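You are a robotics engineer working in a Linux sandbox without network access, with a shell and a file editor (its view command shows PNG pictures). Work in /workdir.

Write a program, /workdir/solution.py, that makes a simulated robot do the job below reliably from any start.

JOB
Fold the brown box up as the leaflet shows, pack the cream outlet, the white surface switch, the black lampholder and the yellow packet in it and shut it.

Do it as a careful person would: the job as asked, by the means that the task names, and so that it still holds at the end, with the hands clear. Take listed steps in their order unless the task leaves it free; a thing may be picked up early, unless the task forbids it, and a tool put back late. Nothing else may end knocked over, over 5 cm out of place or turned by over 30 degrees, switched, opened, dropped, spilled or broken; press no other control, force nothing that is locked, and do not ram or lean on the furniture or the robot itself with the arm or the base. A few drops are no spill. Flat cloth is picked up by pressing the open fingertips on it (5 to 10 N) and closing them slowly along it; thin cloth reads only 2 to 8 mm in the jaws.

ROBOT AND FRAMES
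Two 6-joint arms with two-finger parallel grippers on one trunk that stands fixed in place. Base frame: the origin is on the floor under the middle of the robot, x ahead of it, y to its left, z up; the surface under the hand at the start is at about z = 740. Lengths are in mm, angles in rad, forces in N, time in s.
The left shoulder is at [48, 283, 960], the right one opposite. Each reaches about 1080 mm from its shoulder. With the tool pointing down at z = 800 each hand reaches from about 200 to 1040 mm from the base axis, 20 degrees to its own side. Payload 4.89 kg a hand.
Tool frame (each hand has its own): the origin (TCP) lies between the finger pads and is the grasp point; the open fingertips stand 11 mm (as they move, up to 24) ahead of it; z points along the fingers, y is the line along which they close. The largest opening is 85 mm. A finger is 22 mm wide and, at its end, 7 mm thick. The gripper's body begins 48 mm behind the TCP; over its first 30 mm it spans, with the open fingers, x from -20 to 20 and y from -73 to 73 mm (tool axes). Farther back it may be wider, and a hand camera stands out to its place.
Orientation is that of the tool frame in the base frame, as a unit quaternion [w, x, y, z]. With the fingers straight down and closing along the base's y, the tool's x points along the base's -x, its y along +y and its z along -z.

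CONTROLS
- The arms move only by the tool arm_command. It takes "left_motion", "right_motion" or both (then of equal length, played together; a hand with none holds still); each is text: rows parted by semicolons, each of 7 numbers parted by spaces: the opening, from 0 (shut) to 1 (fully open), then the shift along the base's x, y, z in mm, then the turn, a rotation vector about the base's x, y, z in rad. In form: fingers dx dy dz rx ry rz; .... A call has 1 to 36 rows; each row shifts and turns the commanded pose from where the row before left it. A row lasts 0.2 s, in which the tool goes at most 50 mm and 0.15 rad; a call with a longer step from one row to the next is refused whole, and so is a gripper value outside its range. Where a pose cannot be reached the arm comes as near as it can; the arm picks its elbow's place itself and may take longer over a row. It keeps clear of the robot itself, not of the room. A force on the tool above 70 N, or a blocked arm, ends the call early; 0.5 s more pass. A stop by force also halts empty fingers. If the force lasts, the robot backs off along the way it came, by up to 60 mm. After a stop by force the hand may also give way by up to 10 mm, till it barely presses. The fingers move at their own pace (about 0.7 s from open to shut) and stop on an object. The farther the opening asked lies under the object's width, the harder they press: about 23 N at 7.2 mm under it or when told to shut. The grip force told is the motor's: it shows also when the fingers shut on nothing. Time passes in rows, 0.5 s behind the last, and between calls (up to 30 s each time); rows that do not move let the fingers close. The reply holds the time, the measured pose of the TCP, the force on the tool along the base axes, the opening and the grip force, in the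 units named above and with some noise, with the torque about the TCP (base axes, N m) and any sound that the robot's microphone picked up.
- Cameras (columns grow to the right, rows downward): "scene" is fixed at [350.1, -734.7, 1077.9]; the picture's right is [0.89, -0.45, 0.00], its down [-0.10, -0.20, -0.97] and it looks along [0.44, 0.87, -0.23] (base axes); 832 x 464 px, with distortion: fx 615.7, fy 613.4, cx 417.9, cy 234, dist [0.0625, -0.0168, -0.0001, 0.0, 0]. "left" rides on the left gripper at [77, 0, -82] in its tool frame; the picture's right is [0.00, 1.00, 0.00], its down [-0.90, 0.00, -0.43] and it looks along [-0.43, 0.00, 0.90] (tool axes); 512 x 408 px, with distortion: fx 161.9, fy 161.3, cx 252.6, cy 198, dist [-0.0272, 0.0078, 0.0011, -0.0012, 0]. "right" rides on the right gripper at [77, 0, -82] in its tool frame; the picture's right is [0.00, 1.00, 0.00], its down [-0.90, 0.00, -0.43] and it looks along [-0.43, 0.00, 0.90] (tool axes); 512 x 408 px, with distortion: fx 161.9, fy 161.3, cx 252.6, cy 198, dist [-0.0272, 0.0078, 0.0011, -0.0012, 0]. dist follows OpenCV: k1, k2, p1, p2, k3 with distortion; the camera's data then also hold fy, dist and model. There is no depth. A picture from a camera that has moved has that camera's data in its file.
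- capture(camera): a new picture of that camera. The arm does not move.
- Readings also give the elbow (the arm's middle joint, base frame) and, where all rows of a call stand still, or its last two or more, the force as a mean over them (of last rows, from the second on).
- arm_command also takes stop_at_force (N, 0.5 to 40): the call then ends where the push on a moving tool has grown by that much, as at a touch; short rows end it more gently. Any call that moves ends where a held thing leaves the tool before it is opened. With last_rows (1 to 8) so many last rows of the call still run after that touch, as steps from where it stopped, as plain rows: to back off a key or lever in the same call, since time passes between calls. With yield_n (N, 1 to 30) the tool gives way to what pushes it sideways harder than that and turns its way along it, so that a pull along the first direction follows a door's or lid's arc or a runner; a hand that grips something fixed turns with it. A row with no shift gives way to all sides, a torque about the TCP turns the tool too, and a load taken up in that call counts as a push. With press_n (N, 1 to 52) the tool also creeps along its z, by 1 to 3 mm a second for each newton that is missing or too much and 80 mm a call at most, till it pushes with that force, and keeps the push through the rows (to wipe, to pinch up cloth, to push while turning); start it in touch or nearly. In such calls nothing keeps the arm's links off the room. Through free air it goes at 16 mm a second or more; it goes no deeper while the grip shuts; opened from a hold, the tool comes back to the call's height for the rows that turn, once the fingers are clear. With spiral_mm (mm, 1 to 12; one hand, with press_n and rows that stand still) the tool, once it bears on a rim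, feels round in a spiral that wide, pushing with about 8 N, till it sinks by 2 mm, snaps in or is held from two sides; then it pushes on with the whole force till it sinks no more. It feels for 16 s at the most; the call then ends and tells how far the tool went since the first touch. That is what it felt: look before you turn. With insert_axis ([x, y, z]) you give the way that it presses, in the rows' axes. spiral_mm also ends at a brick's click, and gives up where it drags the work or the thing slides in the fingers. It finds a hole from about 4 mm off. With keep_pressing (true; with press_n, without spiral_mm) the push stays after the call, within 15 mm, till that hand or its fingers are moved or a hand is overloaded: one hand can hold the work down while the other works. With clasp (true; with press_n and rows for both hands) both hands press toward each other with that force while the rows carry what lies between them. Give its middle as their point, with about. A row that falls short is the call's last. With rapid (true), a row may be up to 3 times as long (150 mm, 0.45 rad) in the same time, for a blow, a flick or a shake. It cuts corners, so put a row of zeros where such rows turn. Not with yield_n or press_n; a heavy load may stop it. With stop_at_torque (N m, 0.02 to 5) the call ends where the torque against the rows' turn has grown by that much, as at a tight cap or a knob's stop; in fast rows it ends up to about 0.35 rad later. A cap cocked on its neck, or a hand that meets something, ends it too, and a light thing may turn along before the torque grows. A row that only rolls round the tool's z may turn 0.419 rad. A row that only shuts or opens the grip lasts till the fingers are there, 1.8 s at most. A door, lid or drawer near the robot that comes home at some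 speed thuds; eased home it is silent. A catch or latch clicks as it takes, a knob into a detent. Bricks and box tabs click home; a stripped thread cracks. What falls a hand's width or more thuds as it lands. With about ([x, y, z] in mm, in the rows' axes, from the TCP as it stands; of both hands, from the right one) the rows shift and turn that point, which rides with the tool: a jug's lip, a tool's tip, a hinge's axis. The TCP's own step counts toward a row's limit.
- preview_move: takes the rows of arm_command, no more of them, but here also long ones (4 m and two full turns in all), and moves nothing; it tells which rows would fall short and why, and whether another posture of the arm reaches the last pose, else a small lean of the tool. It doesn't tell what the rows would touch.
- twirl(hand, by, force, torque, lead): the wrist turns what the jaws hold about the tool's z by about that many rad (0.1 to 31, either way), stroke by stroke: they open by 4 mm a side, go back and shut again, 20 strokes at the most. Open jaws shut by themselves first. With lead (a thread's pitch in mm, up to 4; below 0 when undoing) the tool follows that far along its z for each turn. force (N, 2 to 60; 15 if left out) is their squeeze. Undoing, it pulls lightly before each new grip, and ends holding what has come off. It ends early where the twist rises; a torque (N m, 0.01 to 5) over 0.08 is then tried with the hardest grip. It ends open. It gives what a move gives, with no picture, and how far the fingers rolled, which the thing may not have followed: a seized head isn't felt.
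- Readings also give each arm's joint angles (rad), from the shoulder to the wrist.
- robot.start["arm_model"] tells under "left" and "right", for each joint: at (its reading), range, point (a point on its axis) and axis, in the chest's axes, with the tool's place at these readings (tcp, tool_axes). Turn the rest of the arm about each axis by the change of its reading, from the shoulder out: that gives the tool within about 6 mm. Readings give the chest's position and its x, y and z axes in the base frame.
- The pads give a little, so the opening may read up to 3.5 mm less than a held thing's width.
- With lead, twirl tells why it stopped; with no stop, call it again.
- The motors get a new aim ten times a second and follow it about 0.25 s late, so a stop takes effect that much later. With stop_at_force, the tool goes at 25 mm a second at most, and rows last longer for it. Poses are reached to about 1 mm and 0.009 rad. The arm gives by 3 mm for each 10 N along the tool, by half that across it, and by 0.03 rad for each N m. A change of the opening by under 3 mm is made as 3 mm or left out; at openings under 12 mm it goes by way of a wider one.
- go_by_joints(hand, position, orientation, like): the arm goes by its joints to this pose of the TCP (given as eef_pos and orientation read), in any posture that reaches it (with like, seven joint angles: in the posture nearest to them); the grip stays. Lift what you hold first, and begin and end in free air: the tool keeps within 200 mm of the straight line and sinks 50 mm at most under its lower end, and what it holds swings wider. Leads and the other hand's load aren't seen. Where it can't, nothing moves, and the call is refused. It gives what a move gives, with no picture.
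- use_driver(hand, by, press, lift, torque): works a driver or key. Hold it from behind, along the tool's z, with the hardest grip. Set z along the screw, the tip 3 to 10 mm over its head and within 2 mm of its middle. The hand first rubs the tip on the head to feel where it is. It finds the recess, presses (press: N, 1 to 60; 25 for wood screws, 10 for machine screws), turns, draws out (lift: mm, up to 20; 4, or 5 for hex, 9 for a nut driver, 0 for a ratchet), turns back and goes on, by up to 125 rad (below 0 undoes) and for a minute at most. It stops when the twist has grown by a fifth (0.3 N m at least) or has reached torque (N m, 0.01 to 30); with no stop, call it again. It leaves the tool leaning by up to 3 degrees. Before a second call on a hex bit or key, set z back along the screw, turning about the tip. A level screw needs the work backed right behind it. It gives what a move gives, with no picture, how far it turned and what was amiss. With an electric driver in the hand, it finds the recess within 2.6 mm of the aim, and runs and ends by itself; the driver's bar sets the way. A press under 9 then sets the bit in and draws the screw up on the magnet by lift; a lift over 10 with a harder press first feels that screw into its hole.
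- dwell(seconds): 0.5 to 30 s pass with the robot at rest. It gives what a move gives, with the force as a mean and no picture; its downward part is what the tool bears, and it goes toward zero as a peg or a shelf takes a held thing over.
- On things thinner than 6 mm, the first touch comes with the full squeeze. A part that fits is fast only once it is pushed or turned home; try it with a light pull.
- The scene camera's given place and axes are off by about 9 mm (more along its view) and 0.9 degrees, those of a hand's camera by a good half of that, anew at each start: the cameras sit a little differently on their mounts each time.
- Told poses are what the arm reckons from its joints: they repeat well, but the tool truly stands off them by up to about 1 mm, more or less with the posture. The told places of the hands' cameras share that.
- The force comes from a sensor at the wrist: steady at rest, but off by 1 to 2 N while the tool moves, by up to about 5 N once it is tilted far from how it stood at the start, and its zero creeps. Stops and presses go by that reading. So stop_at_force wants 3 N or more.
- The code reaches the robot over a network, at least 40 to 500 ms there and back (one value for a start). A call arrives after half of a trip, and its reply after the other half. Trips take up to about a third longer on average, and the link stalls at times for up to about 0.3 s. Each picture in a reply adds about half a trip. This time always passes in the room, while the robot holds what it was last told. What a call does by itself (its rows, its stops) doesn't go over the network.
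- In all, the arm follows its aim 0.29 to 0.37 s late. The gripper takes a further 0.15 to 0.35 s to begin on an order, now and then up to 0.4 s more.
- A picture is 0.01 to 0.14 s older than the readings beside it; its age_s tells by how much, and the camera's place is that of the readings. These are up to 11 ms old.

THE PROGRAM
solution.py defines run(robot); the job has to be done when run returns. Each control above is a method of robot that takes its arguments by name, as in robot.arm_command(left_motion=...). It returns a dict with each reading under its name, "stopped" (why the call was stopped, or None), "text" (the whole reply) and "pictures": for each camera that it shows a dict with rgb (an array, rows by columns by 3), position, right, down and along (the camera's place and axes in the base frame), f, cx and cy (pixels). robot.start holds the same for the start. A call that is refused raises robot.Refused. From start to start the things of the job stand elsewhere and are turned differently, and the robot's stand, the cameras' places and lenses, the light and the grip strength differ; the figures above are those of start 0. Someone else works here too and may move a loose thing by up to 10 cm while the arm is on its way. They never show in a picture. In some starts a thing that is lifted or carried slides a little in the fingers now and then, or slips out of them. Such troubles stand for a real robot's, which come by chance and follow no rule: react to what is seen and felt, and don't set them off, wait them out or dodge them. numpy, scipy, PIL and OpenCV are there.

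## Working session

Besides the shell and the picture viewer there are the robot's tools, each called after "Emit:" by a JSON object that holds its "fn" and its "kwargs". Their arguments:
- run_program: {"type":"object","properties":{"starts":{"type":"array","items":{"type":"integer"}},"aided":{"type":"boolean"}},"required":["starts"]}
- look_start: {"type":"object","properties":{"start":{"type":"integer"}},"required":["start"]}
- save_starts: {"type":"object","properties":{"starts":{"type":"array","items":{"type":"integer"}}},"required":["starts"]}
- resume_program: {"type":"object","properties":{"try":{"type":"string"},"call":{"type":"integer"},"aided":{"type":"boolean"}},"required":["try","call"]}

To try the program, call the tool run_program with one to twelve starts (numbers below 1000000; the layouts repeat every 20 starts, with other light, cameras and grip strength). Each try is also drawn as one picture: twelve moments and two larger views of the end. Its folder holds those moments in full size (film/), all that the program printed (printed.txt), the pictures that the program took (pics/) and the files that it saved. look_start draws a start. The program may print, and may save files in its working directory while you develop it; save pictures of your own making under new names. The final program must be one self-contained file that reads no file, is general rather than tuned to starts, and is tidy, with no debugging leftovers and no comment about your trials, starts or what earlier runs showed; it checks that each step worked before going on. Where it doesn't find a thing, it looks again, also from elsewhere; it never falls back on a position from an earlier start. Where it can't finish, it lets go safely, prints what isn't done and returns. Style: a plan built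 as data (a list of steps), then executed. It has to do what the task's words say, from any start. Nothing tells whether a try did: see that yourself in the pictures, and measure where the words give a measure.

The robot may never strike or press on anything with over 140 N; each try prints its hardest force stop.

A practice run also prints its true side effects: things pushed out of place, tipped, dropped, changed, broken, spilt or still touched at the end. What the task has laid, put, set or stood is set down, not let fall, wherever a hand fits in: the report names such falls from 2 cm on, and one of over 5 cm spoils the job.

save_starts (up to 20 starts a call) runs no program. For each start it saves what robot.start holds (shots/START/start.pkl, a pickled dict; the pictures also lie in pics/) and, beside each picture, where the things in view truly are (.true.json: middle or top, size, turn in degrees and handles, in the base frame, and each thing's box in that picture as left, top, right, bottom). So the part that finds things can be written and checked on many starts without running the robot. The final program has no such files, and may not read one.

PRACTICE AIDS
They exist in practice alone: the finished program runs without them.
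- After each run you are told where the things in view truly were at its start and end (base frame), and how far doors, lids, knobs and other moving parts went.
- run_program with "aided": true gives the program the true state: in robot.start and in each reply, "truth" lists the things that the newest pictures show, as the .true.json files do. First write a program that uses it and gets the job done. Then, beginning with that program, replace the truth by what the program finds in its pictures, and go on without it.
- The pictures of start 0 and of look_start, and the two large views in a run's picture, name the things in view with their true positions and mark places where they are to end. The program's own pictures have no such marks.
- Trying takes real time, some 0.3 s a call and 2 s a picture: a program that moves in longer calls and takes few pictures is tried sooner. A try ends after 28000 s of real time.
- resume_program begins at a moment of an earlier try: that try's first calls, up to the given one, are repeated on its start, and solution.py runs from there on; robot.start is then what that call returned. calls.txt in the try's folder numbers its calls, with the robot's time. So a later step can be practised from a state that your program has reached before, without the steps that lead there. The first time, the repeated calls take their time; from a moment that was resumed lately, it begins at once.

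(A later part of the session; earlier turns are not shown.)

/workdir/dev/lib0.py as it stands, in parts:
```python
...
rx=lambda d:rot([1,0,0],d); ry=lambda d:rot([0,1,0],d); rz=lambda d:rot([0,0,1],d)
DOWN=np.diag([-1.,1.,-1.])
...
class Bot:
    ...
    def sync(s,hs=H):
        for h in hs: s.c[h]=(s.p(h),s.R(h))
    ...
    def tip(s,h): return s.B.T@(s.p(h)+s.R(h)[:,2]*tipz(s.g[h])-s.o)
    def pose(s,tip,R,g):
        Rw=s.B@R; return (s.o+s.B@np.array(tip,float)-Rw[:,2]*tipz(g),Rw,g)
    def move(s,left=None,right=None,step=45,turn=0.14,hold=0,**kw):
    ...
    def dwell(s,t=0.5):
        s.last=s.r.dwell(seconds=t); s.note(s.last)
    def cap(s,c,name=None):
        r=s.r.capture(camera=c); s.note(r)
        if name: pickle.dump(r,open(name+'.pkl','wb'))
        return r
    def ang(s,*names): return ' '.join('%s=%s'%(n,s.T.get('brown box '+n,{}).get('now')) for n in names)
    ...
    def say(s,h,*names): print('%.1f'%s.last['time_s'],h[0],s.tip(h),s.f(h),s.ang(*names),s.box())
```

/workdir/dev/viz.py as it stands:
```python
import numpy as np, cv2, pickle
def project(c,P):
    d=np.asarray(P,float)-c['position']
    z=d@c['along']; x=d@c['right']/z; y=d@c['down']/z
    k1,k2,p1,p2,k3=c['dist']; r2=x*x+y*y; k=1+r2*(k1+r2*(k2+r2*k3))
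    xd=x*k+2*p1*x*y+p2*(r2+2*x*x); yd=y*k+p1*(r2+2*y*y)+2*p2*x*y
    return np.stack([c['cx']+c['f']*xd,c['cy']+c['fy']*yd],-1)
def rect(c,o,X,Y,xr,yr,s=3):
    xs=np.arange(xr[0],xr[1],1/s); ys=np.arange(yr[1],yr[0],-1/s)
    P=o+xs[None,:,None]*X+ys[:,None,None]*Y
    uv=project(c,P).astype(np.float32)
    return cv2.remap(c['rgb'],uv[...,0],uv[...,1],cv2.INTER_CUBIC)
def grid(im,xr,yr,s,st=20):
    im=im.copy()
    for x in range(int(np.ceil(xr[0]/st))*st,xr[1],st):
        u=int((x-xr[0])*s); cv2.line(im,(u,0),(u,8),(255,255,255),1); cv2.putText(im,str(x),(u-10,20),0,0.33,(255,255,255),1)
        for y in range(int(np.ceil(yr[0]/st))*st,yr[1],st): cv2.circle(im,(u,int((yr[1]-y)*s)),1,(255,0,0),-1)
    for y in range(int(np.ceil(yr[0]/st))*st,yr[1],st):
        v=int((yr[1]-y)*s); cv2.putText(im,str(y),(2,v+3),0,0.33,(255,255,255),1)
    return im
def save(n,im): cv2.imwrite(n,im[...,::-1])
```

```bash
cd /workdir; cat > dev/e1.py <<'EOF'
def run(robot):
    b=Bot(robot)
    RL=rx(-20)@rz(90)@DOWN
    RR=rz(90)@DOWN
    b.move(left=[b.pose([0,10,100],RL,0)],right=[b.pose([0,-150,100],RR,0)])
    b.move(left=b.pose([0,10,12],RL,0))
    b.move(left=b.pose([0,10,-5],RL,0),step=2,stop_at_force=5)
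    b.move(left=(*b.c['left'],0),hold=5,press_n=35,keep_pressing=True); b.say('left')
    b.move(right=b.pose([0,-156,8],RR,0))
    b.move(right=b.pose([0,-156,-5],RR,0),step=2,stop_at_force=4); b.say('right')
    z=b.tip('right')[2]
    b.move(right=b.pose([0,-140,z],RR,0),step=1,stop_at_force=4); b.say('right','right side')
    y=b.tip('right')[1]
    b.move(right=b.pose([0,y+5.5,z],RR,0),hold=2); b.say('right','right side')
    b.cap('right')
    for a in (8,15,20,25,30,40,50):
        r=np.radians(a)
        b.move(right=b.pose([0,y+5.5+48*(1-np.cos(r)),z+48*np.sin(r)],RR,0),step=3); b.say('right','right side')
    b.cap('scene'); b.say('left','right side')
EOF
cat dev/lib0.py dev/e1.py > solution.py
```

```text
(no output)
```

Emit:
{"fn": "run_program", "kwargs": {"starts": [0], "aided": true}}

```text
start 0: the program ran to its end; ended at 24 s after 17 calls; force stops 0; side effects: set box is still touched; set box right side is still touched; picture: runs/007_start0/film.png
truly, at the start (base frame, mm): brown box middle [719.0, 238.0, 741.0], turned -98.0 degrees; cream outlet middle [730.0, -35.0, 765.0], turned -90.0 degrees; brown box inside top [721.0, 238.0, 743.0], turned -98.0 degrees; white surface switch middle [730.0, -127.0, 763.0], turned -90.0 degrees; black lampholder middle [625.0, -35.0, 766.0], turned -90.0 degrees; yellow packet middle [625.0, -127.0, 761.0], turned -90.0 degrees; small black board middle [680.0, -80.0, 745.0], turned -90.0 degrees; brown box inner wall middle [559.0, 262.0, 741.0], turned to -0.0 degrees (shut 90.0, open 0.0); card box leaflet middle [946.0, -180.0, 873.0], turned -88.0 degrees; brown box wall top middle [586.0, 258.0, 741.0], turned to -0.0 degrees (shut 90.0, open 0.0); brown box front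 wall middle [614.0, 254.0, 741.0], turned to -0.0 degrees (shut 90.0, open 0.0); brown box right front ear middle [596.0, 139.0, 741.0], turned to -0.0 degrees (shut 90.0, open 0.0); brown box left front ear middle [630.0, 368.0, 741.0], turned to -0.0 degrees (shut 90.0, open 0.0); white face plate middle [790.0, -495.0, 757.0], turned -90.0 degrees; brown box right side middle [702.0, 123.0, 741.0], turned to 0.0 degrees (shut 90.0, open 0.0); brown box left side middle [736.0, 353.0, 741.0], turned to 0.0 degrees (shut 90.0, open 0.0)
truly, at the end (base frame, mm): brown box middle [720.0, 237.0, 741.0], turned -98.0 degrees; cream outlet middle [730.0, -35.0, 765.0], turned -90.0 degrees; brown box inside top [722.0, 237.0, 743.0], turned -98.0 degrees; white surface switch middle [730.0, -127.0, 763.0], turned -90.0 degrees; black lampholder middle [625.0, -35.0, 766.0], turned -90.0 degrees; yellow packet middle [625.0, -127.0, 761.0], turned -90.0 degrees; brown box right side middle [704.0, 132.0, 761.0], turned to 52.6 degrees (shut 90.0, open 0.0); brown box left side middle [737.0, 352.0, 741.0], turned to 0.0 degrees (shut 90.0, open 0.0); brown box front wall middle [615.0, 253.0, 741.0], turned to -0.0 degrees (shut 90.0, open 0.0); brown box back wall middle [825.0, 222.0, 741.0], turned to 0.0 degrees (shut 90.0, open 0.0); brown box right back ear middle [809.0, 117.0, 761.0], turned to 0.0 degrees (shut 90.0, open 0.0); brown box right front ear middle [598.0, 148.0, 761.0], turned to 0.0 degrees (shut 90.0, open 0.0); brown box wall top middle [587.0, 257.0, 742.0], turned to -0.0 degrees (shut 90.0, open 0.0); brown box left back ear middle [842.0, 337.0, 741.0], turned to 0.0 degrees (shut 90.0, open 0.0); brown box left front ear middle [631.0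, 368.0, 742.0], turned to 0.0 degrees (shut 90.0, open 0.0); brown box inner wall middle [560.0, 261.0, 742.0], turned to -0.0 degrees (shut 90.0, open 0.0)
truly, parts that move: brown box inner wall turns from 90 (shut) to 0 (open) degrees: -0 at the start, -0 to -0 on the way, -0 at the end; brown box wall top turns from 90 (shut) to 0 (open) degrees: -0 at the start, -0 to -0 on the way, -0 at the end; brown box front wall turns from 90 (shut) to 0 (open) degrees: -0 at the start, -0 to -0 on the way, -0 at the end; brown box right front ear turns from 90 (shut) to 0 (open) degrees: -0 at the start, -0 to -0 on the way, 0 at the end; brown box left front ear turns from 90 (shut) to 0 (open) degrees: -0 at the start, -0 to -0 on the way, 0 at the end; brown box right side turns from 90 (shut) to 0 (open) degrees: 0 at the start, 0 to 52.6 on the way, 52.6 at the end; brown box left side turns from 90 (shut) to 0 (open) degrees: 0 at the start, 0 to 0 on the way, 0 at the end; brown box back wall turns from 90 (shut) to 0 (open) degrees: -0 at the start, -0 to -0 on the way, 0 at the end
7.8 l [0.2 9.8 6.2] [-8.2  9.9 33.2]  [ 0.1 -0.8  1. ] yaw -99.0 tilt 0
12.1 r [  -0.3 -155.9   -0.2] [-0.3  0.7  1.9]  [ 0.3 -1.8  1. ] yaw -99.0 tilt 0
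13.8 r [  -0.2 -153.1    0. ] [-0.6  0.2  1.4] right side=0.1 [ 0.3 -1.8  1. ] yaw -99.0 tilt 0
15.2 r [   0.2 -153.     0.2] [ -3.2 -13.8   3.8] right side=-0.0 [ 1.3 -1.6  1. ] yaw -99.0 tilt 0
16.6 r [   0.4 -152.8    3.8] [ -0.5 -15.   -0.5] right side=4.4 [ 1.3 -1.6  1. ] yaw -99.0 tilt 0
17.7 r [   0.2 -151.9    9.4] [ -0.5 -14.7  -1.2] right side=11.1 [ 1.3 -1.6  1. ] yaw -98.0 tilt 0
18.9 r [   0.5 -151.1   13.3] [ -1.6 -15.6  -0.7] right side=15.7 [ 1.3 -1.6  1. ] yaw -98.0 tilt 0
20.0 r [   0.7 -149.4   18.9] [ -2.6 -15.1   0.7] right side=22.6 [ 1.3 -1.6  1. ] yaw -98.0 tilt 0
21.1 r [   0.7 -147.2   23.7] [ -0.4 -15.3   2.7] right side=28.8 [ 1.3 -1.6  1. ] yaw -98.0 tilt 0
22.5 r [   0.8 -141.5   32.3] [ -2.4 -12.9   5.3] right side=41.0 [ 1.3 -1.6  1. ] yaw -98.0 tilt 0
23.8 r [   0.7 -134.5   39.2] [ -1.1 -10.6   6.5] right side=52.5 [ 1.3 -1.6  1. ] yaw -98.0 tilt 0
23.8 l [1.4 9.5 6.1] [-6.7 10.9 32.5] right side=52.6 [ 1.3 -1.6  1. ] yaw -98.0 tilt 0
```

```bash
cd /workdir
cat >> dev/lib0.py <<'EOF'
def hold(b,h,xy,R,n=35,g=0):
    b.move(**{h:b.pose([*xy,14],R,g)})
    b.move(**{h:b.pose([*xy,-5],R,g)},step=2,stop_at_force=5)
    b.move(**{h:(*b.c[h],g)},hold=5,press_n=n,keep_pressing=True)
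def lift(b,h,hinge,out,L,R,half=11,upto=50):
    hinge=np.array([*hinge,0.]); out=np.array([*out,0.]); Z=np.array([0,0,1.])
    b.move(**{h:b.pose(hinge+out*(L+half+5)+Z*8,R,0)})
    b.move(**{h:b.pose(hinge+out*(L+half+5)-Z*5,R,0)},step=2,stop_at_force=4); z=b.tip(h)[2]
    b.move(**{h:b.pose(hinge+out*(L+half-8)+Z*z,R,0)},step=1,stop_at_force=4)
    e=(b.tip(h)-hinge)@out
    b.move(**{h:[b.pose(hinge+out*(e-d-L*(1-np.cos(np.radians(a))))+Z*(z+L*np.sin(np.radians(a))),R,0) for a,d in [(0,5.5),(0,5.5),(4,5.5),(8,5.5),(14,5.5),(20,5),(30,3.5),(40,2),(upto,1)]]},step=4)
EOF
cat > dev/e1.py <<'EOF'
def run(robot):
    b=Bot(robot)
    RL=rx(-20)@rz(-90)@DOWN
    RR=rz(90)@DOWN
    b.move(left=[b.pose([0,30,100],RL,0)],right=[b.pose([0,-150,100],RR,0)])
    hold(b,'left',[0,30],RL)
    lift(b,'right',[0,-91.4],[0,-1],48.9,RR); b.cap('right'); b.say('right','right side')
    b.move(right=b.pose([0,-160,45],RR,0),step=10);b.say('right','right side')
    b.move(right=b.pose([0,-160,30],RR,0),step=10)
    for y,z in [(-118,30),(-104,30),(-94,30),(-85,28),(-78,22)]:
        b.move(right=[b.pose([0,min(y,-100),30],RR,0),b.pose([0,y,z],RR,0)],step=8,hold=2);b.say('right','right side')
        b.move(right=b.pose([0,-150,30],RR,0),step=15);b.say('right','right side')
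        b.dwell(5); b.say('right','right side')
    b.dwell(30); b.say('right','right side')
    b.dwell(30); b.say('right','right side')
    b.cap('scene'); b.say('left','right side')
EOF
cat dev/lib0.py dev/e1.py > solution.py
```

```text
(no output)
```

Emit:
{"fn": "run_program", "kwargs": {"starts": [0], "aided": true}}

```text
start 0: the program ran to its end; ended at 132 s after 29 calls; force stops 0; side effects: set box is still touched; picture: runs/008_start0/film.png
truly, at the start (base frame, mm): brown box middle [719.0, 238.0, 741.0], turned -98.0 degrees; cream outlet middle [730.0, -35.0, 765.0], turned -90.0 degrees; brown box inside top [721.0, 238.0, 743.0], turned -98.0 degrees; white surface switch middle [730.0, -127.0, 763.0], turned -90.0 degrees; black lampholder middle [625.0, -35.0, 766.0], turned -90.0 degrees; yellow packet middle [625.0, -127.0, 761.0], turned -90.0 degrees; small black board middle [680.0, -80.0, 745.0], turned -90.0 degrees; brown box inner wall middle [559.0, 262.0, 741.0], turned to -0.0 degrees (shut 90.0, open 0.0); card box leaflet middle [946.0, -180.0, 873.0], turned -88.0 degrees; brown box wall top middle [586.0, 258.0, 741.0], turned to -0.0 degrees (shut 90.0, open 0.0); brown box front wall middle [614.0, 254.0, 741.0], turned to -0.0 degrees (shut 90.0, open 0.0); brown box right front ear middle [596.0, 139.0, 741.0], turned to -0.0 degrees (shut 90.0, open 0.0); brown box left front ear middle [630.0, 368.0, 741.0], turned to -0.0 degrees (shut 90.0, open 0.0); white face plate middle [790.0, -495.0, 757.0], turned -90.0 degrees; brown box right side middle [702.0, 123.0, 741.0], turned to 0.0 degrees (shut 90.0, open 0.0); brown box left side middle [736.0, 353.0, 741.0], turned to 0.0 degrees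 (shut 90.0, open 0.0)
truly, at the end (base frame, mm): brown box middle [721.0, 234.0, 741.0], turned -99.0 degrees; cream outlet middle [730.0, -35.0, 765.0], turned -90.0 degrees; brown box inside top [723.0, 234.0, 743.0], turned -99.0 degrees; white surface switch middle [730.0, -127.0, 763.0], turned -90.0 degrees; black lampholder middle [625.0, -35.0, 766.0], turned -90.0 degrees; yellow packet middle [625.0, -127.0, 761.0], turned -90.0 degrees; brown box right side middle [703.0, 120.0, 745.0], turned to 7.3 degrees (shut 90.0, open 0.0); brown box left side middle [739.0, 349.0, 741.0], turned to 0.0 degrees (shut 90.0, open 0.0); brown box back wall middle [826.0, 218.0, 741.0], turned to 0.0 degrees (shut 90.0, open 0.0); brown box front wall middle [616.0, 251.0, 742.0], turned to 0.0 degrees (shut 90.0, open 0.0); brown box right front ear middle [597.0, 137.0, 745.0], turned to -0.0 degrees (shut 90.0, open 0.0); brown box right back ear middle [807.0, 104.0, 745.0], turned to 0.0 degrees (shut 90.0, open 0.0); brown box left back ear middle [843.0, 332.0, 742.0], turned to 0.0 degrees (shut 90.0, open 0.0); brown box left front ear middle [633.0, 366.0, 742.0], turned to -0.0 degrees (shut 90.0, open 0.0); brown box wall top middle [588.0, 255.0, 742.0], turned to -0.0 degrees (shut 90.0, open 0.0); brown box inner wall middle [561.0, 260.0, 742.0], turned to -0.0 degrees (shut 90.0, open 0.0)
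truly, parts that move: brown box inner wall turns from 90 (shut) to 0 (open) degrees: -0 at the start, -0 to -0 on the way, -0 at the end; brown box wall top turns from 90 (shut) to 0 (open) degrees: -0 at the start, -0 to -0 on the way, -0 at the end; brown box front wall turns from 90 (shut) to 0 (open) degrees: -0 at the start, -0 to -0 on the way, 0 at the end; brown box right front ear turns from 90 (shut) to 0 (open) degrees: -0 at the start, -0 to -0 on the way, -0 at the end; brown box left front ear turns from 90 (shut) to 0 (open) degrees: -0 at the start, -0 to -0 on the way, -0 at the end; brown box right side turns from 90 (shut) to 0 (open) degrees: 0 at the start, 0 to 7.3 on the way, 7.3 at the end; brown box left side turns from 90 (shut) to 0 (open) degrees: 0 at the start, 0 to 0 on the way, 0 at the end; brown box back wall turns from 90 (shut) to 0 (open) degrees: -0 at the start, -0 to -0 on the way, 0 at the end
18.5 r [  -0.2 -134.3   37.2] [ 0.2 -0.5  0.1] right side=7.3 [ 1.3 -1.6  1. ] yaw -98.0 tilt 0
19.9 r [   0.7 -159.3   44.8] [0.2 0.4 0.1] right side=7.3 [ 1.3 -1.6  1. ] yaw -98.0 tilt 0
23.6 r [   0.2 -117.6   29.9] [-0.4 -0.4  0.2] right side=7.3 [ 1.3 -1.6  1. ] yaw -98.0 tilt 0
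24.9 r [  -0.1 -149.9   29.5] [ 0.2 -0.1  0.3] right side=7.3 [ 1.3 -1.6  1. ] yaw -98.0 tilt 0
30.5 r [  -0.2 -149.8   29.3] [ 0.2 -0.2  0.3] right side=7.3 [ 1.3 -1.6  1. ] yaw -98.0 tilt 0
33.0 r [   0.  -103.7   29.7] [-0.4 -0.2 -0.1] right side=7.3 [ 1.3 -1.6  1. ] yaw -99.0 tilt 0
34.5 r [  -0.  -150.    30.1] [-0.2  0.7 -0.1] right side=7.3 [ 1.4 -2.6  1. ] yaw -99.0 tilt 0
40.1 r [  -0.  -150.    29.9] [-0.1  0.6  0. ] right side=7.3 [ 1.4 -2.6  1. ] yaw -99.0 tilt 0
42.9 r [ -0.4 -93.6  30. ] [0.  0.  0.5] right side=7.3 [ 1.4 -2.6  1. ] yaw -99.0 tilt 0
44.4 r [  -0.6 -150.    29.9] [0.  0.6 0.2] right side=7.3 [ 1.4 -2.6  1. ] yaw -99.0 tilt 0
50.0 r [  -0.6 -150.    29.8] [-0.   0.7  0.1] right side=7.3 [ 1.4 -2.6  1. ] yaw -99.0 tilt 0
52.9 r [ -0.4 -85.   27.9] [ 0.2 -0.4  0.1] right side=7.3 [ 2.4 -2.5  1. ] yaw -99.0 tilt 0
54.6 r [  -0.3 -149.5   29.6] [0.4 0.7 0.1] right side=7.3 [ 2.4 -2.5  1. ] yaw -99.0 tilt 0
60.2 r [  -0.3 -149.5   29.4] [0.3 0.7 0.3] right side=7.3 [ 2.5 -3.5  1. ] yaw -99.0 tilt 0
63.3 r [ -1.  -77.6  21.4] [ 0.2 -0.4  0.1] right side=7.3 [ 2.5 -3.5  1. ] yaw -99.0 tilt 0
65.0 r [  -0.8 -149.4   29.7] [0.3 0.5 0.2] right side=7.3 [ 2.5 -3.5  1. ] yaw -99.0 tilt 0
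70.6 r [  -0.8 -149.3   29.5] [0.4 0.5 0.1] right side=7.3 [ 2.5 -3.5  1. ] yaw -99.0 tilt 0
101.2 r [  -0.8 -149.4   29.5] [0.4 0.5 0.1] right side=7.3 [ 2.5 -3.5  1. ] yaw -99.0 tilt 0
131.8 r [  -0.8 -149.4   29.5] [ 0.3  0.5 -0.1] right side=7.3 [ 2.7 -4.5  1. ] yaw -99.0 tilt 0
131.8 l [ 3.3 27.   6.3] [-1.9  3.1 34.4] right side=7.3 [ 2.7 -4.5  1. ] yaw -99.0 tilt 0
```

```bash
cd /workdir; python3 - <<'EOF'
s=open('dev/lib0.py').read()
i=s.index("    b.move(**{h:[b.pose(hinge+out*(e-d-L")
s=s[:i]+'''    P=lambda a,d,dz=0:b.pose(hinge+out*(e-d-L*(1-np.cos(np.radians(a))))+Z*(z+dz+L*np.sin(np.radians(a))),R,0)
    b.move(**{h:[P(a,d) for a,d in [(0,5.5),(0,5.5),(4,5.5),(8,5.5),(14,5.5),(19,5.5),(22,5.5),(22,-5),(1,-4),(1,0)]]},step=5)
    b.move(**{h:[P(a,d,-5) for a,d in [(7,4),(14,4.5),(20,4),(30,3),(40,2),(upto,1)]]},step=5)
'''
open('dev/lib0.py','w').write(s)
EOF
cat > dev/e1.py <<'EOF'
def run(robot):
    b=Bot(robot)
    RL=rx(-10)@rz(-90)@DOWN
    RR=rz(90)@DOWN
    b.move(left=[b.pose([0,40,100],RL,0)],right=[b.pose([0,-150,100],RR,0)])
    hold(b,'left',[0,40],RL)
    lift(b,'right',[0,-91.4],[0,-1],48.9,RR); b.cap('right'); b.say('right','right side')
    b.move(right=b.pose([0,-160,30],RR,0),step=10);b.say('right','right side')
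    for y,z in [(-118,25),(-104,25),(-94,25),(-85,25),(-78,20)]:
        b.move(right=[b.pose([0,-130,15],RR,0),b.pose([0,min(y,-100),25],RR,0),b.pose([0,y,z],RR,0)],step=8,hold=2);b.say('right','right side')
        b.move(right=b.pose([0,-150,25],RR,0),step=15);print(b.ang('right side'))
        b.dwell(5); print(b.ang('right side'))
    b.dwell(30); print(b.ang('right side'))
    b.cap('scene'); b.say('left','right side')
EOF
cat dev/lib0.py dev/e1.py > solution.py
```

```text
(no output)
```

Emit:
{"fn": "run_program", "kwargs": {"starts": [0], "aided": true}}

```text
start 0: the program ran to its end; ended at 104 s after 28 calls; force stops 0; side effects: set box is still touched; picture: runs/009_start0/film.png
truly, at the start (base frame, mm): brown box middle [719.0, 238.0, 741.0], turned -98.0 degrees; cream outlet middle [730.0, -35.0, 765.0], turned -90.0 degrees; brown box inside top [721.0, 238.0, 743.0], turned -98.0 degrees; white surface switch middle [730.0, -127.0, 763.0], turned -90.0 degrees; black lampholder middle [625.0, -35.0, 766.0], turned -90.0 degrees; yellow packet middle [625.0, -127.0, 761.0], turned -90.0 degrees; small black board middle [680.0, -80.0, 745.0], turned -90.0 degrees; brown box inner wall middle [559.0, 262.0, 741.0], turned to -0.0 degrees (shut 90.0, open 0.0); card box leaflet middle [946.0, -180.0, 873.0], turned -88.0 degrees; brown box wall top middle [586.0, 258.0, 741.0], turned to -0.0 degrees (shut 90.0, open 0.0); brown box front wall middle [614.0, 254.0, 741.0], turned to -0.0 degrees (shut 90.0, open 0.0); brown box right front ear middle [596.0, 139.0, 741.0], turned to -0.0 degrees (shut 90.0, open 0.0); brown box left front ear middle [630.0, 368.0, 741.0], turned to -0.0 degrees (shut 90.0,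 open 0.0); white face plate middle [790.0, -495.0, 757.0], turned -90.0 degrees; brown box right side middle [702.0, 123.0, 741.0], turned to 0.0 degrees (shut 90.0, open 0.0); brown box left side middle [736.0, 353.0, 741.0], turned to 0.0 degrees (shut 90.0, open 0.0)
truly, at the end (base frame, mm): brown box middle [722.0, 236.0, 741.0], turned -98.0 degrees; cream outlet middle [730.0, -35.0, 765.0], turned -90.0 degrees; brown box inside top [723.0, 236.0, 743.0], turned -98.0 degrees; white surface switch middle [730.0, -127.0, 763.0], turned -90.0 degrees; black lampholder middle [625.0, -35.0, 766.0], turned -90.0 degrees; yellow packet middle [625.0, -127.0, 761.0], turned -90.0 degrees; brown box right side middle [705.0, 122.0, 748.0], turned to 15.1 degrees (shut 90.0, open 0.0); brown box left side middle [739.0, 351.0, 741.0], turned to 0.0 degrees (shut 90.0, open 0.0); brown box front wall middle [616.0, 252.0, 742.0], turned to 0.0 degrees (shut 90.0, open 0.0); brown box back wall middle [827.0, 221.0, 741.0], turned to 0.0 degrees (shut 90.0, open 0.0); brown box right front ear middle [598.0, 138.0, 748.0], turned to -0.0 degrees (shut 90.0, open 0.0); brown box right back ear middle [809.0, 107.0, 748.0], turned to 0.0 degrees (shut 90.0, open 0.0); brown box left back ear middle [843.0, 336.0, 742.0], turned to 0.0 degrees (shut 90.0, open 0.0); brown box left front ear middle [632.0, 367.0, 742.0], turned to -0.0 degrees (shut 90.0, open 0.0); brown box wall top middle [589.0, 256.0, 742.0], turned to -0.0 degrees (shut 90.0, open 0.0); brown box inner wall middle [562.0, 260.0, 742.0], turned to -0.0 degrees (shut 90.0, open 0.0)
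truly, parts that move: brown box inner wall turns from 90 (shut) to 0 (open) degrees: -0 at the start, -0 to -0 on the way, -0 at the end; brown box wall top turns from 90 (shut) to 0 (open) degrees: -0 at the start, -0 to -0 on the way, -0 at the end; brown box front wall turns from 90 (shut) to 0 (open) degrees: -0 at the start, -0 to -0 on the way, 0 at the end; brown box right front ear turns from 90 (shut) to 0 (open) degrees: -0 at the start, -0 to -0 on the way, -0 at the end; brown box left front ear turns from 90 (shut) to 0 (open) degrees: -0 at the start, -0 to -0 on the way, -0 at the end; brown box right side turns from 90 (shut) to 0 (open) degrees: 0 at the start, 0 to 45.8 on the way, 15.1 at the end; brown box left side turns from 90 (shut) to 0 (open) degrees: 0 at the start, 0 to 0 on the way, 0 at the end; brown box right back ear turns from 90 (shut) to 0 (open) degrees: 0 at the start, 0 to 0 on the way, 0 at the end
21.6 r [   1.2 -138.2   33.5] [ -0.6 -10.    4.3] right side=45.8 [ 1.1 -0.6  1. ] yaw -98.0 tilt 0
23.0 r [   0.9 -160.    30.3] [-0.1  0.2  0.4] right side=18.9 [ 1.1 -0.6  1. ] yaw -98.0 tilt 0
25.8 r [   0.3 -118.4   24.3] [-0.2 -0.   0.1] right side=16.1 [ 1.1 -0.6  1. ] yaw -98.0 tilt 0
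right side=16.1
right side=16.1
35.4 r [   0.3 -105.    24.7] [ 0.1  0.1 -0.1] right side=15.2 [ 2.2 -1.5  1. ] yaw -98.0 tilt 0
right side=15.2
right side=15.2
45.2 r [  0.9 -94.4  24.6] [ 0.3 -0.2  0.2] right side=15.2 [ 2.2 -1.5  1. ] yaw -98.0 tilt 0
right side=15.2
right side=15.2
55.3 r [  0.9 -85.7  25. ] [ 0.4 -0.4  0. ] right side=15.1 [ 2.2 -1.5  1. ] yaw -98.0 tilt 0
right side=15.1
right side=15.1
65.7 r [  0.9 -79.1  19.7] [0.2 0.2 0. ] right side=15.1 [ 2.2 -1.5  1. ] yaw -98.0 tilt 0
right side=15.1
right side=15.1
right side=15.1
103.6 l [ 2.7 38.2  4.1] [-2.9  2.  33.9] right side=15.1 [ 3.4 -2.3  1. ] yaw -98.0 tilt 0
```

```bash
cd /workdir; cat >> dev/lib0.py <<'EOF'
def arc(b,hinge,out,L,R,a0,a1,half=11,r=35):
    hinge=np.array([*hinge,0.]); out=np.array([*out,0.]); Z=np.array([0,0,1.]); W=[]
    for a in np.linspace(a0,a1,int(abs(a1-a0)/10)+2):
        s,c=np.sin(np.radians(a)),np.cos(np.radians(a))
        W.append(b.pose(hinge+out*((L if a<90 else r)*c+half+1.3*s)+Z*max(1,min(L*s-10,r*s+1)),R,0))
    return W
EOF
cat > dev/e1.py <<'EOF'
def run(robot):
    b=Bot(robot)
    RL=rx(-10)@rz(-90)@DOWN
    RR=rz(90)@DOWN
    b.move(left=[b.pose([0,50,100],RL,0)],right=[b.pose([0,-150,100],RR,0)])
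    hold(b,'left',[0,50],RL)
    lift(b,'right',[0,-91.4],[0,-1],48.9,RR); b.cap('right'); b.say('right','right side')
    a0=45
    for a in (70,90,105,120,135,150):
        b.move(right=arc(b,[0,-91.4],[0,-1],48.9,RR,a0,a),hold=2);b.say('right','right side'); a0=10
        b.move(right=arc(b,[0,-91.4],[0,-1],48.9,RR,a,10));print(b.ang('right side'),end=' ')
        b.dwell(5); print(b.ang('right side'))
    b.dwell(30); print(b.ang('right side'))
    b.move(right=arc(b,[0,-91.4],[0,-1],48.9,RR,10,90),hold=2);b.say('right','right side')
    b.cap('scene'); b.say('left','right side')
EOF
cat dev/lib0.py dev/e1.py > solution.py
```

```text
(no output)
```

Emit:
{"fn": "run_program", "kwargs": {"starts": [0], "aided": true}}

```text
start 0: the program ran to its end; ended at 128 s after 31 calls; force stops 0; side effects: set box is still touched; set box right side is still touched; picture: runs/010_start0/film.png
truly, at the start (base frame, mm): brown box middle [719.0, 238.0, 741.0], turned -98.0 degrees; cream outlet middle [730.0, -35.0, 765.0], turned -90.0 degrees; brown box inside top [721.0, 238.0, 743.0], turned -98.0 degrees; white surface switch middle [730.0, -127.0, 763.0], turned -90.0 degrees; black lampholder middle [625.0, -35.0, 766.0], turned -90.0 degrees; yellow packet middle [625.0, -127.0, 761.0], turned -90.0 degrees; small black board middle [680.0, -80.0, 745.0], turned -90.0 degrees; brown box inner wall middle [559.0, 262.0, 741.0], turned to -0.0 degrees (shut 90.0, open 0.0); card box leaflet middle [946.0, -180.0, 873.0], turned -88.0 degrees; brown box wall top middle [586.0, 258.0, 741.0], turned to -0.0 degrees (shut 90.0, open 0.0); brown box front wall middle [614.0, 254.0, 741.0], turned to -0.0 degrees (shut 90.0, open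 0.0); brown box right front ear middle [596.0, 139.0, 741.0], turned to -0.0 degrees (shut 90.0, open 0.0); brown box left front ear middle [630.0, 368.0, 741.0], turned to -0.0 degrees (shut 90.0, open 0.0); white face plate middle [790.0, -495.0, 757.0], turned -90.0 degrees; brown box right side middle [702.0, 123.0, 741.0], turned to 0.0 degrees (shut 90.0, open 0.0); brown box left side middle [736.0, 353.0, 741.0], turned to 0.0 degrees (shut 90.0, open 0.0)
truly, at the end (base frame, mm): brown box middle [723.0, 236.0, 741.0], turned -98.0 degrees; cream outlet middle [730.0, -35.0, 765.0], turned -90.0 degrees; brown box inside top [724.0, 236.0, 743.0], turned -98.0 degrees; white surface switch middle [730.0, -127.0, 763.0], turned -90.0 degrees; black lampholder middle [625.0, -35.0, 766.0], turned -90.0 degrees; yellow packet middle [625.0, -127.0, 761.0], turned -90.0 degrees; brown box right side middle [710.0, 148.0, 766.0], turned to 94.4 degrees (shut 90.0, open 0.0); brown box left side middle [739.0, 351.0, 741.0], turned to 0.0 degrees (shut 90.0, open 0.0); brown box right front ear middle [603.0, 156.0, 766.0], turned to -13.4 degrees (shut 90.0, open 0.0); brown box right back ear middle [813.0, 126.0, 766.0], turned to -13.4 degrees (shut 90.0, open 0.0); brown box front wall middle [617.0, 252.0, 742.0], turned to 0.0 degrees (shut 90.0, open 0.0); brown box back wall middle [828.0, 221.0, 741.0], turned to 0.0 degrees (shut 90.0, open 0.0); brown box left front ear middle [633.0, 367.0, 742.0], turned to -0.0 degrees (shut 90.0, open 0.0); brown box left back ear middle [844.0, 336.0, 742.0], turned to 0.0 degrees (shut 90.0, open 0.0); brown box wall top middle [590.0, 256.0, 742.0], turned to -0.0 degrees (shut 90.0, open 0.0); brown box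 inner wall middle [563.0, 260.0, 742.0], turned to -0.0 degrees (shut 90.0, open 0.0)
truly, parts that move: brown box inner wall turns from 90 (shut) to 0 (open) degrees: -0 at the start, -0 to -0 on the way, -0 at the end; brown box wall top turns from 90 (shut) to 0 (open) degrees: -0 at the start, -0 to -0 on the way, -0 at the end; brown box front wall turns from 90 (shut) to 0 (open) degrees: -0 at the start, -0 to -0 on the way, 0 at the end; brown box right front ear turns from 90 (shut) to 0 (open) degrees: -0 at the start, -28.1 to -0 on the way, -13.4 at the end; brown box left front ear turns from 90 (shut) to 0 (open) degrees: -0 at the start, -0 to -0 on the way, -0 at the end; brown box right side turns from 90 (shut) to 0 (open) degrees: 0 at the start, 0 to 147.4 on the way, 94.4 at the end; brown box left side turns from 90 (shut) to 0 (open) degrees: 0 at the start, 0 to 0 on the way, 0 at the end; brown box right back ear turns from 90 (shut) to 0 (open) degrees: 0 at the start, -28.1 to 0 on the way, -13.4 at the end
21.9 r [   1.9 -137.1   33.4] [-2.1 -9.7  3.4] right side=47.2 [ 2.1 -0.5  1. ] yaw -98.0 tilt 0
24.0 r [   2.5 -121.5   34.4] [-0.3 -4.9  1.9] right side=69.6 [ 2.1 -0.5  1. ] yaw -98.0 tilt 0
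right side=33.9 right side=33.9
35.0 r [   2.  -104.3   36. ] [-0.8 -4.4  1. ] right side=90.8 [ 2.1 -0.5  1. ] yaw -98.0 tilt 0
right side=45.5 right side=45.5
46.6 r [  1.2 -94.9  34.5] [-1.7 -4.6  0.1] right side=106.9 [ 3.2 -1.3  1. ] yaw -98.0 tilt 0
right side=54.2 right side=54.2
58.9 r [  1.5 -86.6  30.9] [-0.1 -4.4  1. ] right side=122.3 [ 3.2 -1.3  1. ] yaw -98.0 tilt 0
right side=63.0 right side=63.0
71.7 r [  1.6 -80.   25.4] [ 0.9 -6.5  4.2] right side=137.0 [ 3.2 -1.3  1. ] yaw -98.0 tilt 0
right side=71.7 right side=71.7
85.1 r [  1.6 -75.7  20.9] [ -4.2 -14.1  13.3] right side=147.4 [ 3.2 -1.3  1. ] yaw -98.0 tilt 0
right side=79.4 right side=79.4
right side=79.4
128.3 r [   1.  -103.6   35.3] [ 0.7 -1.5  0. ] right side=94.4 [ 4.4 -2.2  1. ] yaw -98.0 tilt 0
128.3 l [ 2.8 48.9  4. ] [-2.1  2.9 35.5] right side=94.4 [ 4.4 -2.2  1. ] yaw -98.0 tilt 0
```

```bash
cd /workdir
python3 -c "
import sys,json; sys.path.insert(0,'dev')
from viz import *
ims=[]
for i in [0,3,4,6,9,11,14,16,17,19,12,13]:
    s=pickle.load(open(f'shots/{i}/start.pkl','rb'))
    o=np.array([0,0,740.]); X=np.array([0,-1,0.]); Y=np.array([1,0,0.])
    xr=(-850,450); yr=(200,1250); sc=0.33
    out=None
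    for c in ['scene','right','left']:
        p=s['pictures'][c]; 
        xs=np.arange(xr[0],xr[1],1/sc); ys=np.arange(yr[1],yr[0],-1/sc); P=o+xs[None,:,None]*X+ys[:,None,None]*Y
        im=rect(p,o,X,Y,xr,yr,sc); ok=((P-p['position'])@p['along']>50)&(im.max(2)>(75 if c!='scene' else 0))
        if c=='right': ok&=P[...,1]<-50
        if c=='left': ok&=P[...,1]>-50
        if out is None: out=im*0
        out[ok]=im[ok]
    out=grid(out,xr,yr,sc,100); cv2.putText(out,str(i),(380,330),0,0.8,(255,255,0),2); ims.append(out)
save('my/maps.png',np.vstack([np.hstack(ims[k:k+4]) for k in (0,4,8)]))
"
```

```text
(no output)
```

View /workdir/my/maps.png

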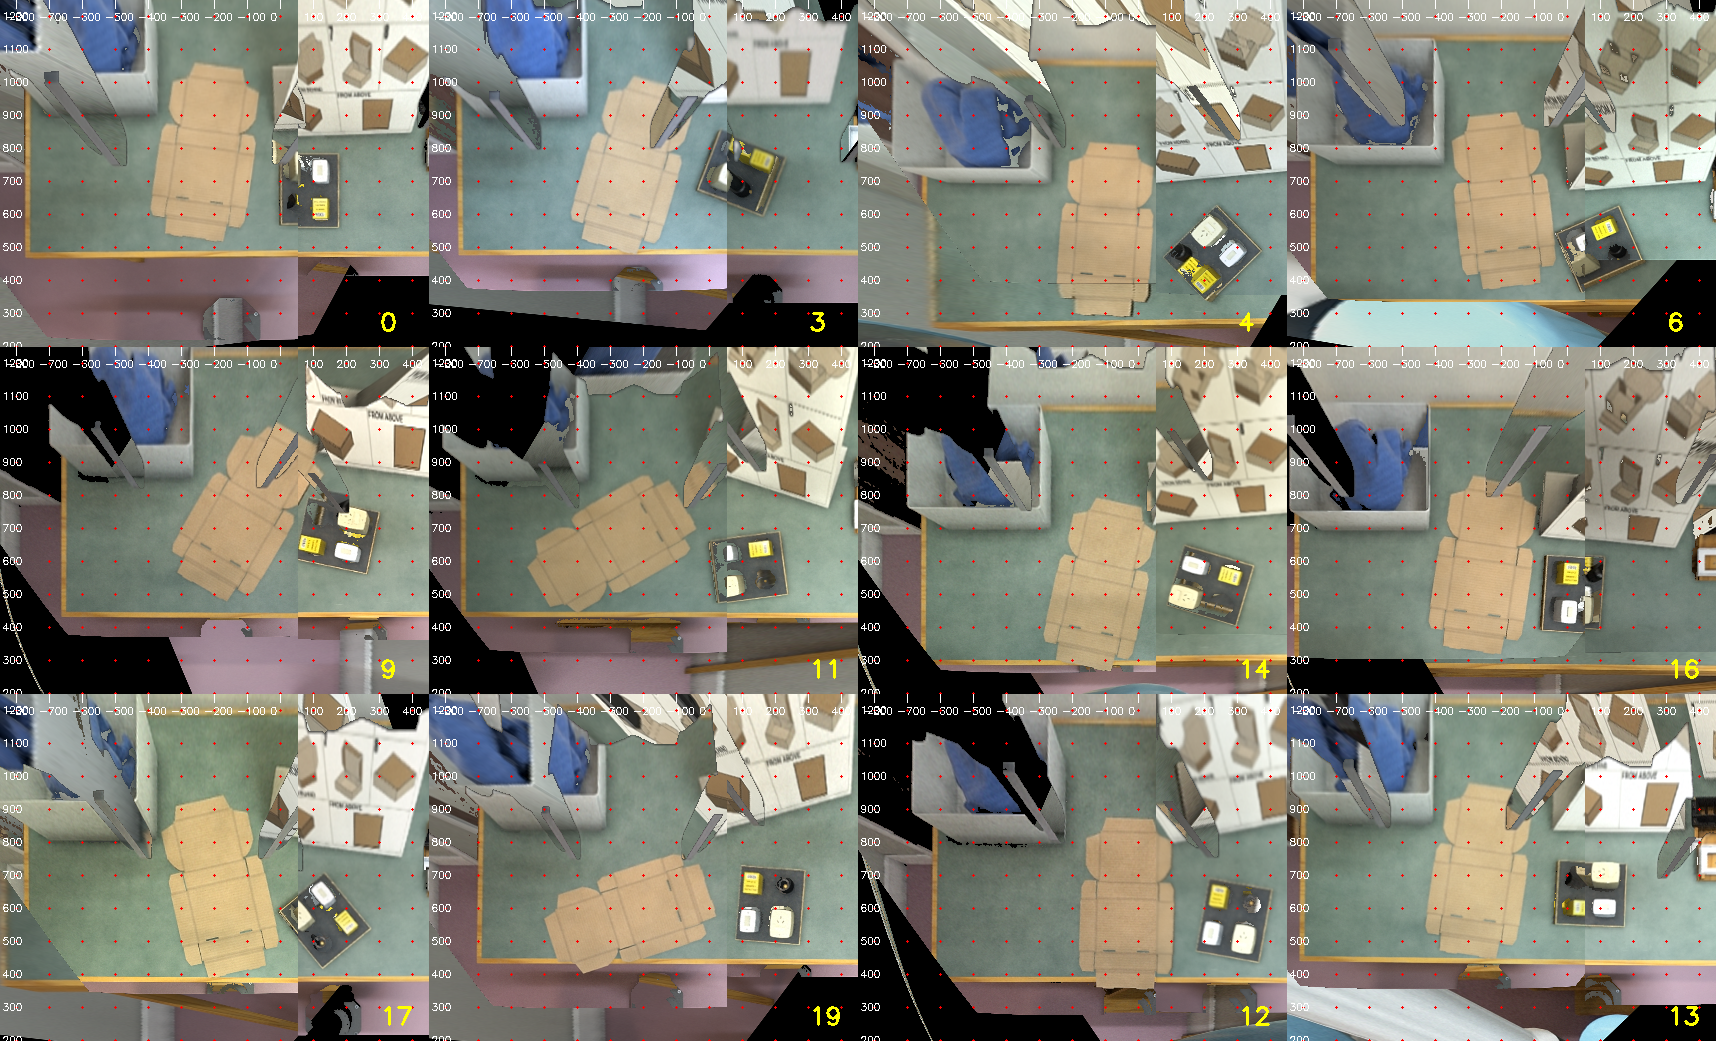

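```bash
cd /workdir
ls runs/010_start0/film | tr '\n' ' '; python3 -c "
from PIL import Image; import glob
for f in sorted(glob.glob('runs/010_start0/film/*'))[-3:]+['runs/010_start0/film.png']: print(f,Image.open(f).size)"
MUJOCO_GL=osmesa python3 -c "
import mujoco
m=mujoco.MjModel.from_xml_string('<mujoco><worldbody><geom size=\"1\"/></worldbody></mujoco>'); r=mujoco.Renderer(m); print('osmesa ok')" 2>&1 | tail -1
```

```text
00_0s.png 01_12s.png 02_19s.png 03_32s.png 04_43s.png 05_50s.png 06_62s.png 07_68s.png 08_81s.png 09_95s.png 10_125s.png 11_128s.png runs/010_start0/film/09_95s.png (640, 400)
runs/010_start0/film/10_125s.png (640, 400)
runs/010_start0/film/11_128s.png (640, 400)
runs/010_start0/film.png (1280, 1000)
AttributeError: 'NoneType' object has no attribute 'glGetError'
```

View /workdir/runs/010_start0/film.png

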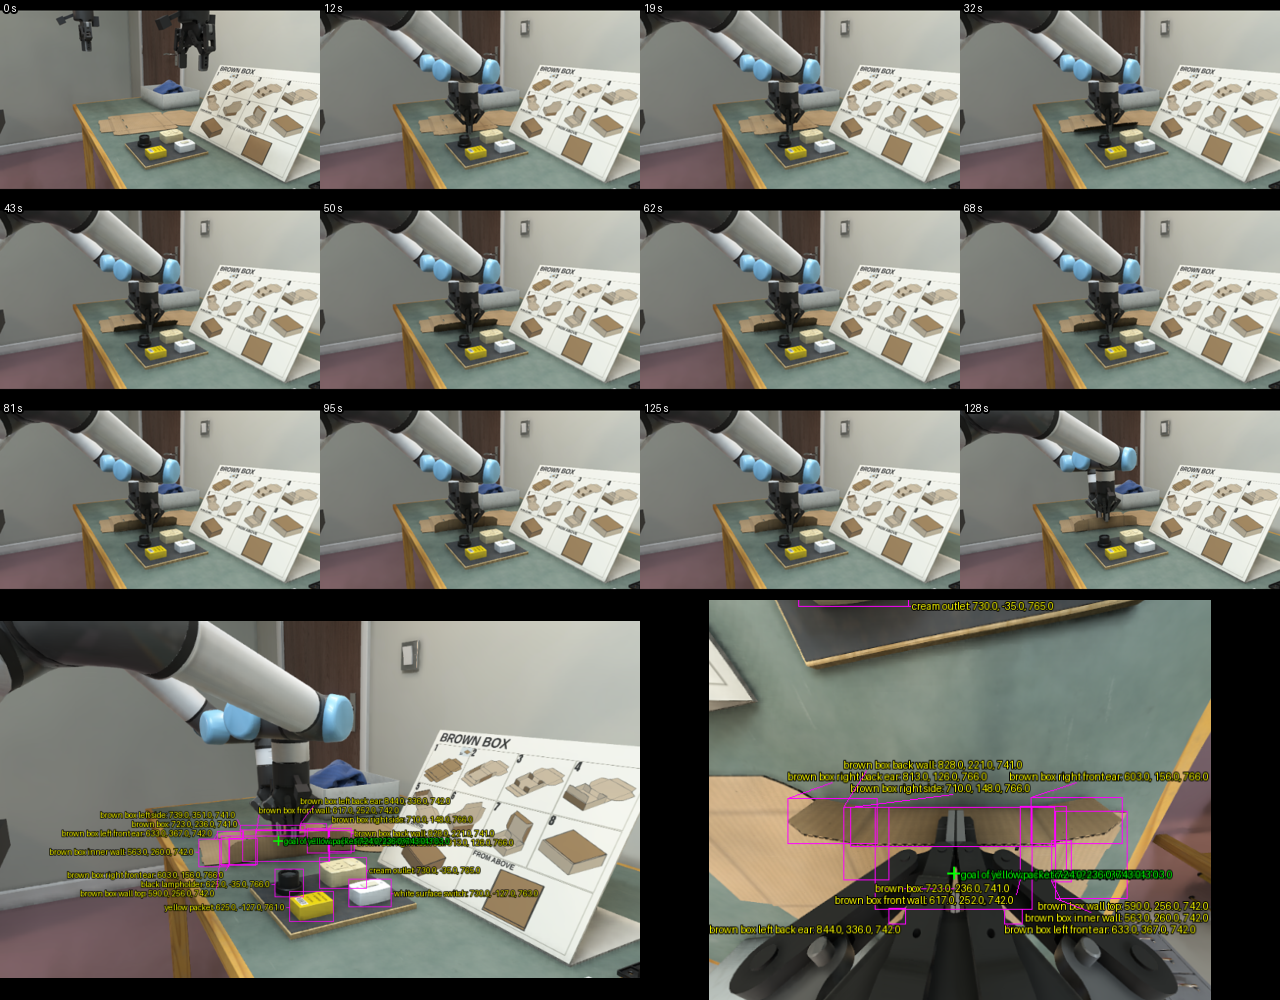

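```bash
cd /workdir; cat >> dev/lib0.py <<'EOF'
PIV={'front wall':(-81.7,0),'back wall':(81.5,0),'left side':(0,91.4),'right side':(0,-91.4)}
def locate(b,say=True):
    T={t['name']:t for t in b.last['truth']}
    if 'brown box' not in T: T=b.T
    t=T['brown box']; A=[np.radians(t['yaw']+90)]; C=[t['centre'][:2]]
    for n,s in (('front wall',1),('back wall',-1)):
        if 'brown box '+n in T: a=T['brown box '+n]['axis']; A.append(np.arctan2(-s*a[0],s*a[1]))
    a=np.angle(np.mean(np.exp(1j*np.array([x for x in A if abs(np.angle(np.exp(1j*(x-A[0]))))<0.03])))); B=rz(np.degrees(a))
    for n,p in PIV.items():
        if 'brown box '+n in T: C.append(np.array(T['brown box '+n]['pivot'][:2])-B[:2,:2]@p)
    b.o=np.array([*np.mean(C,0),740.]); b.B=B
    if say: print('box',b.o[:2],'%.1f'%np.degrees(a))
EOF
cat > dev/e1.py <<'EOF'
def run(robot):
    b=Bot(robot); locate(b)
    b.move(left=b.pose([70,0,60],DOWN,1))
    b.move(left=b.pose([70,0,10],DOWN,1))
    b.move(left=b.pose([70,0,-5],DOWN,1),step=2,stop_at_force=5)
    b.move(left=(*b.c['left'],1),hold=3,press_n=10); b.say('left'); b.sync(['left'])
    z=b.tip('left')[2]; o0=b.o.copy()
    b.o=np.array([b.o[0]-80,b.o[1]+10,740]); b.B=rz(0)
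    b.move(left=b.pose([70,0,z],DOWN,1),step=10,turn=0.03,press_n=10); b.say('left'); b.sync(['left'])
    b.move(left=b.pose([70,0,60],DOWN,1)); locate(b)
    RL=rx(-10)@rz(-90)@DOWN
    RR=rz(90)@DOWN
    b.move(left=[b.pose([0,50,60],RL,0)],right=[b.pose([0,-150,100],RR,0)])
    hold(b,'left',[0,50],RL)
    lift(b,'right',[0,-91.4],[0,-1],48.9,RR); b.cap('right'); b.say('right','right side')
    a0=45
    for a,t in ((120,0),(120,0),(120,30)):
        b.move(right=arc(b,[0,-91.4],[0,-1],48.9,RR,a0,a),hold=2);b.say('right','right side'); a0=10
        if t: b.dwell(t);b.say('right','right side')
        b.move(right=arc(b,[0,-91.4],[0,-1],48.9,RR,a,10));print(b.ang('right side'))
EOF
cat dev/lib0.py dev/e1.py > solution.py
```

```text
(no output)
```

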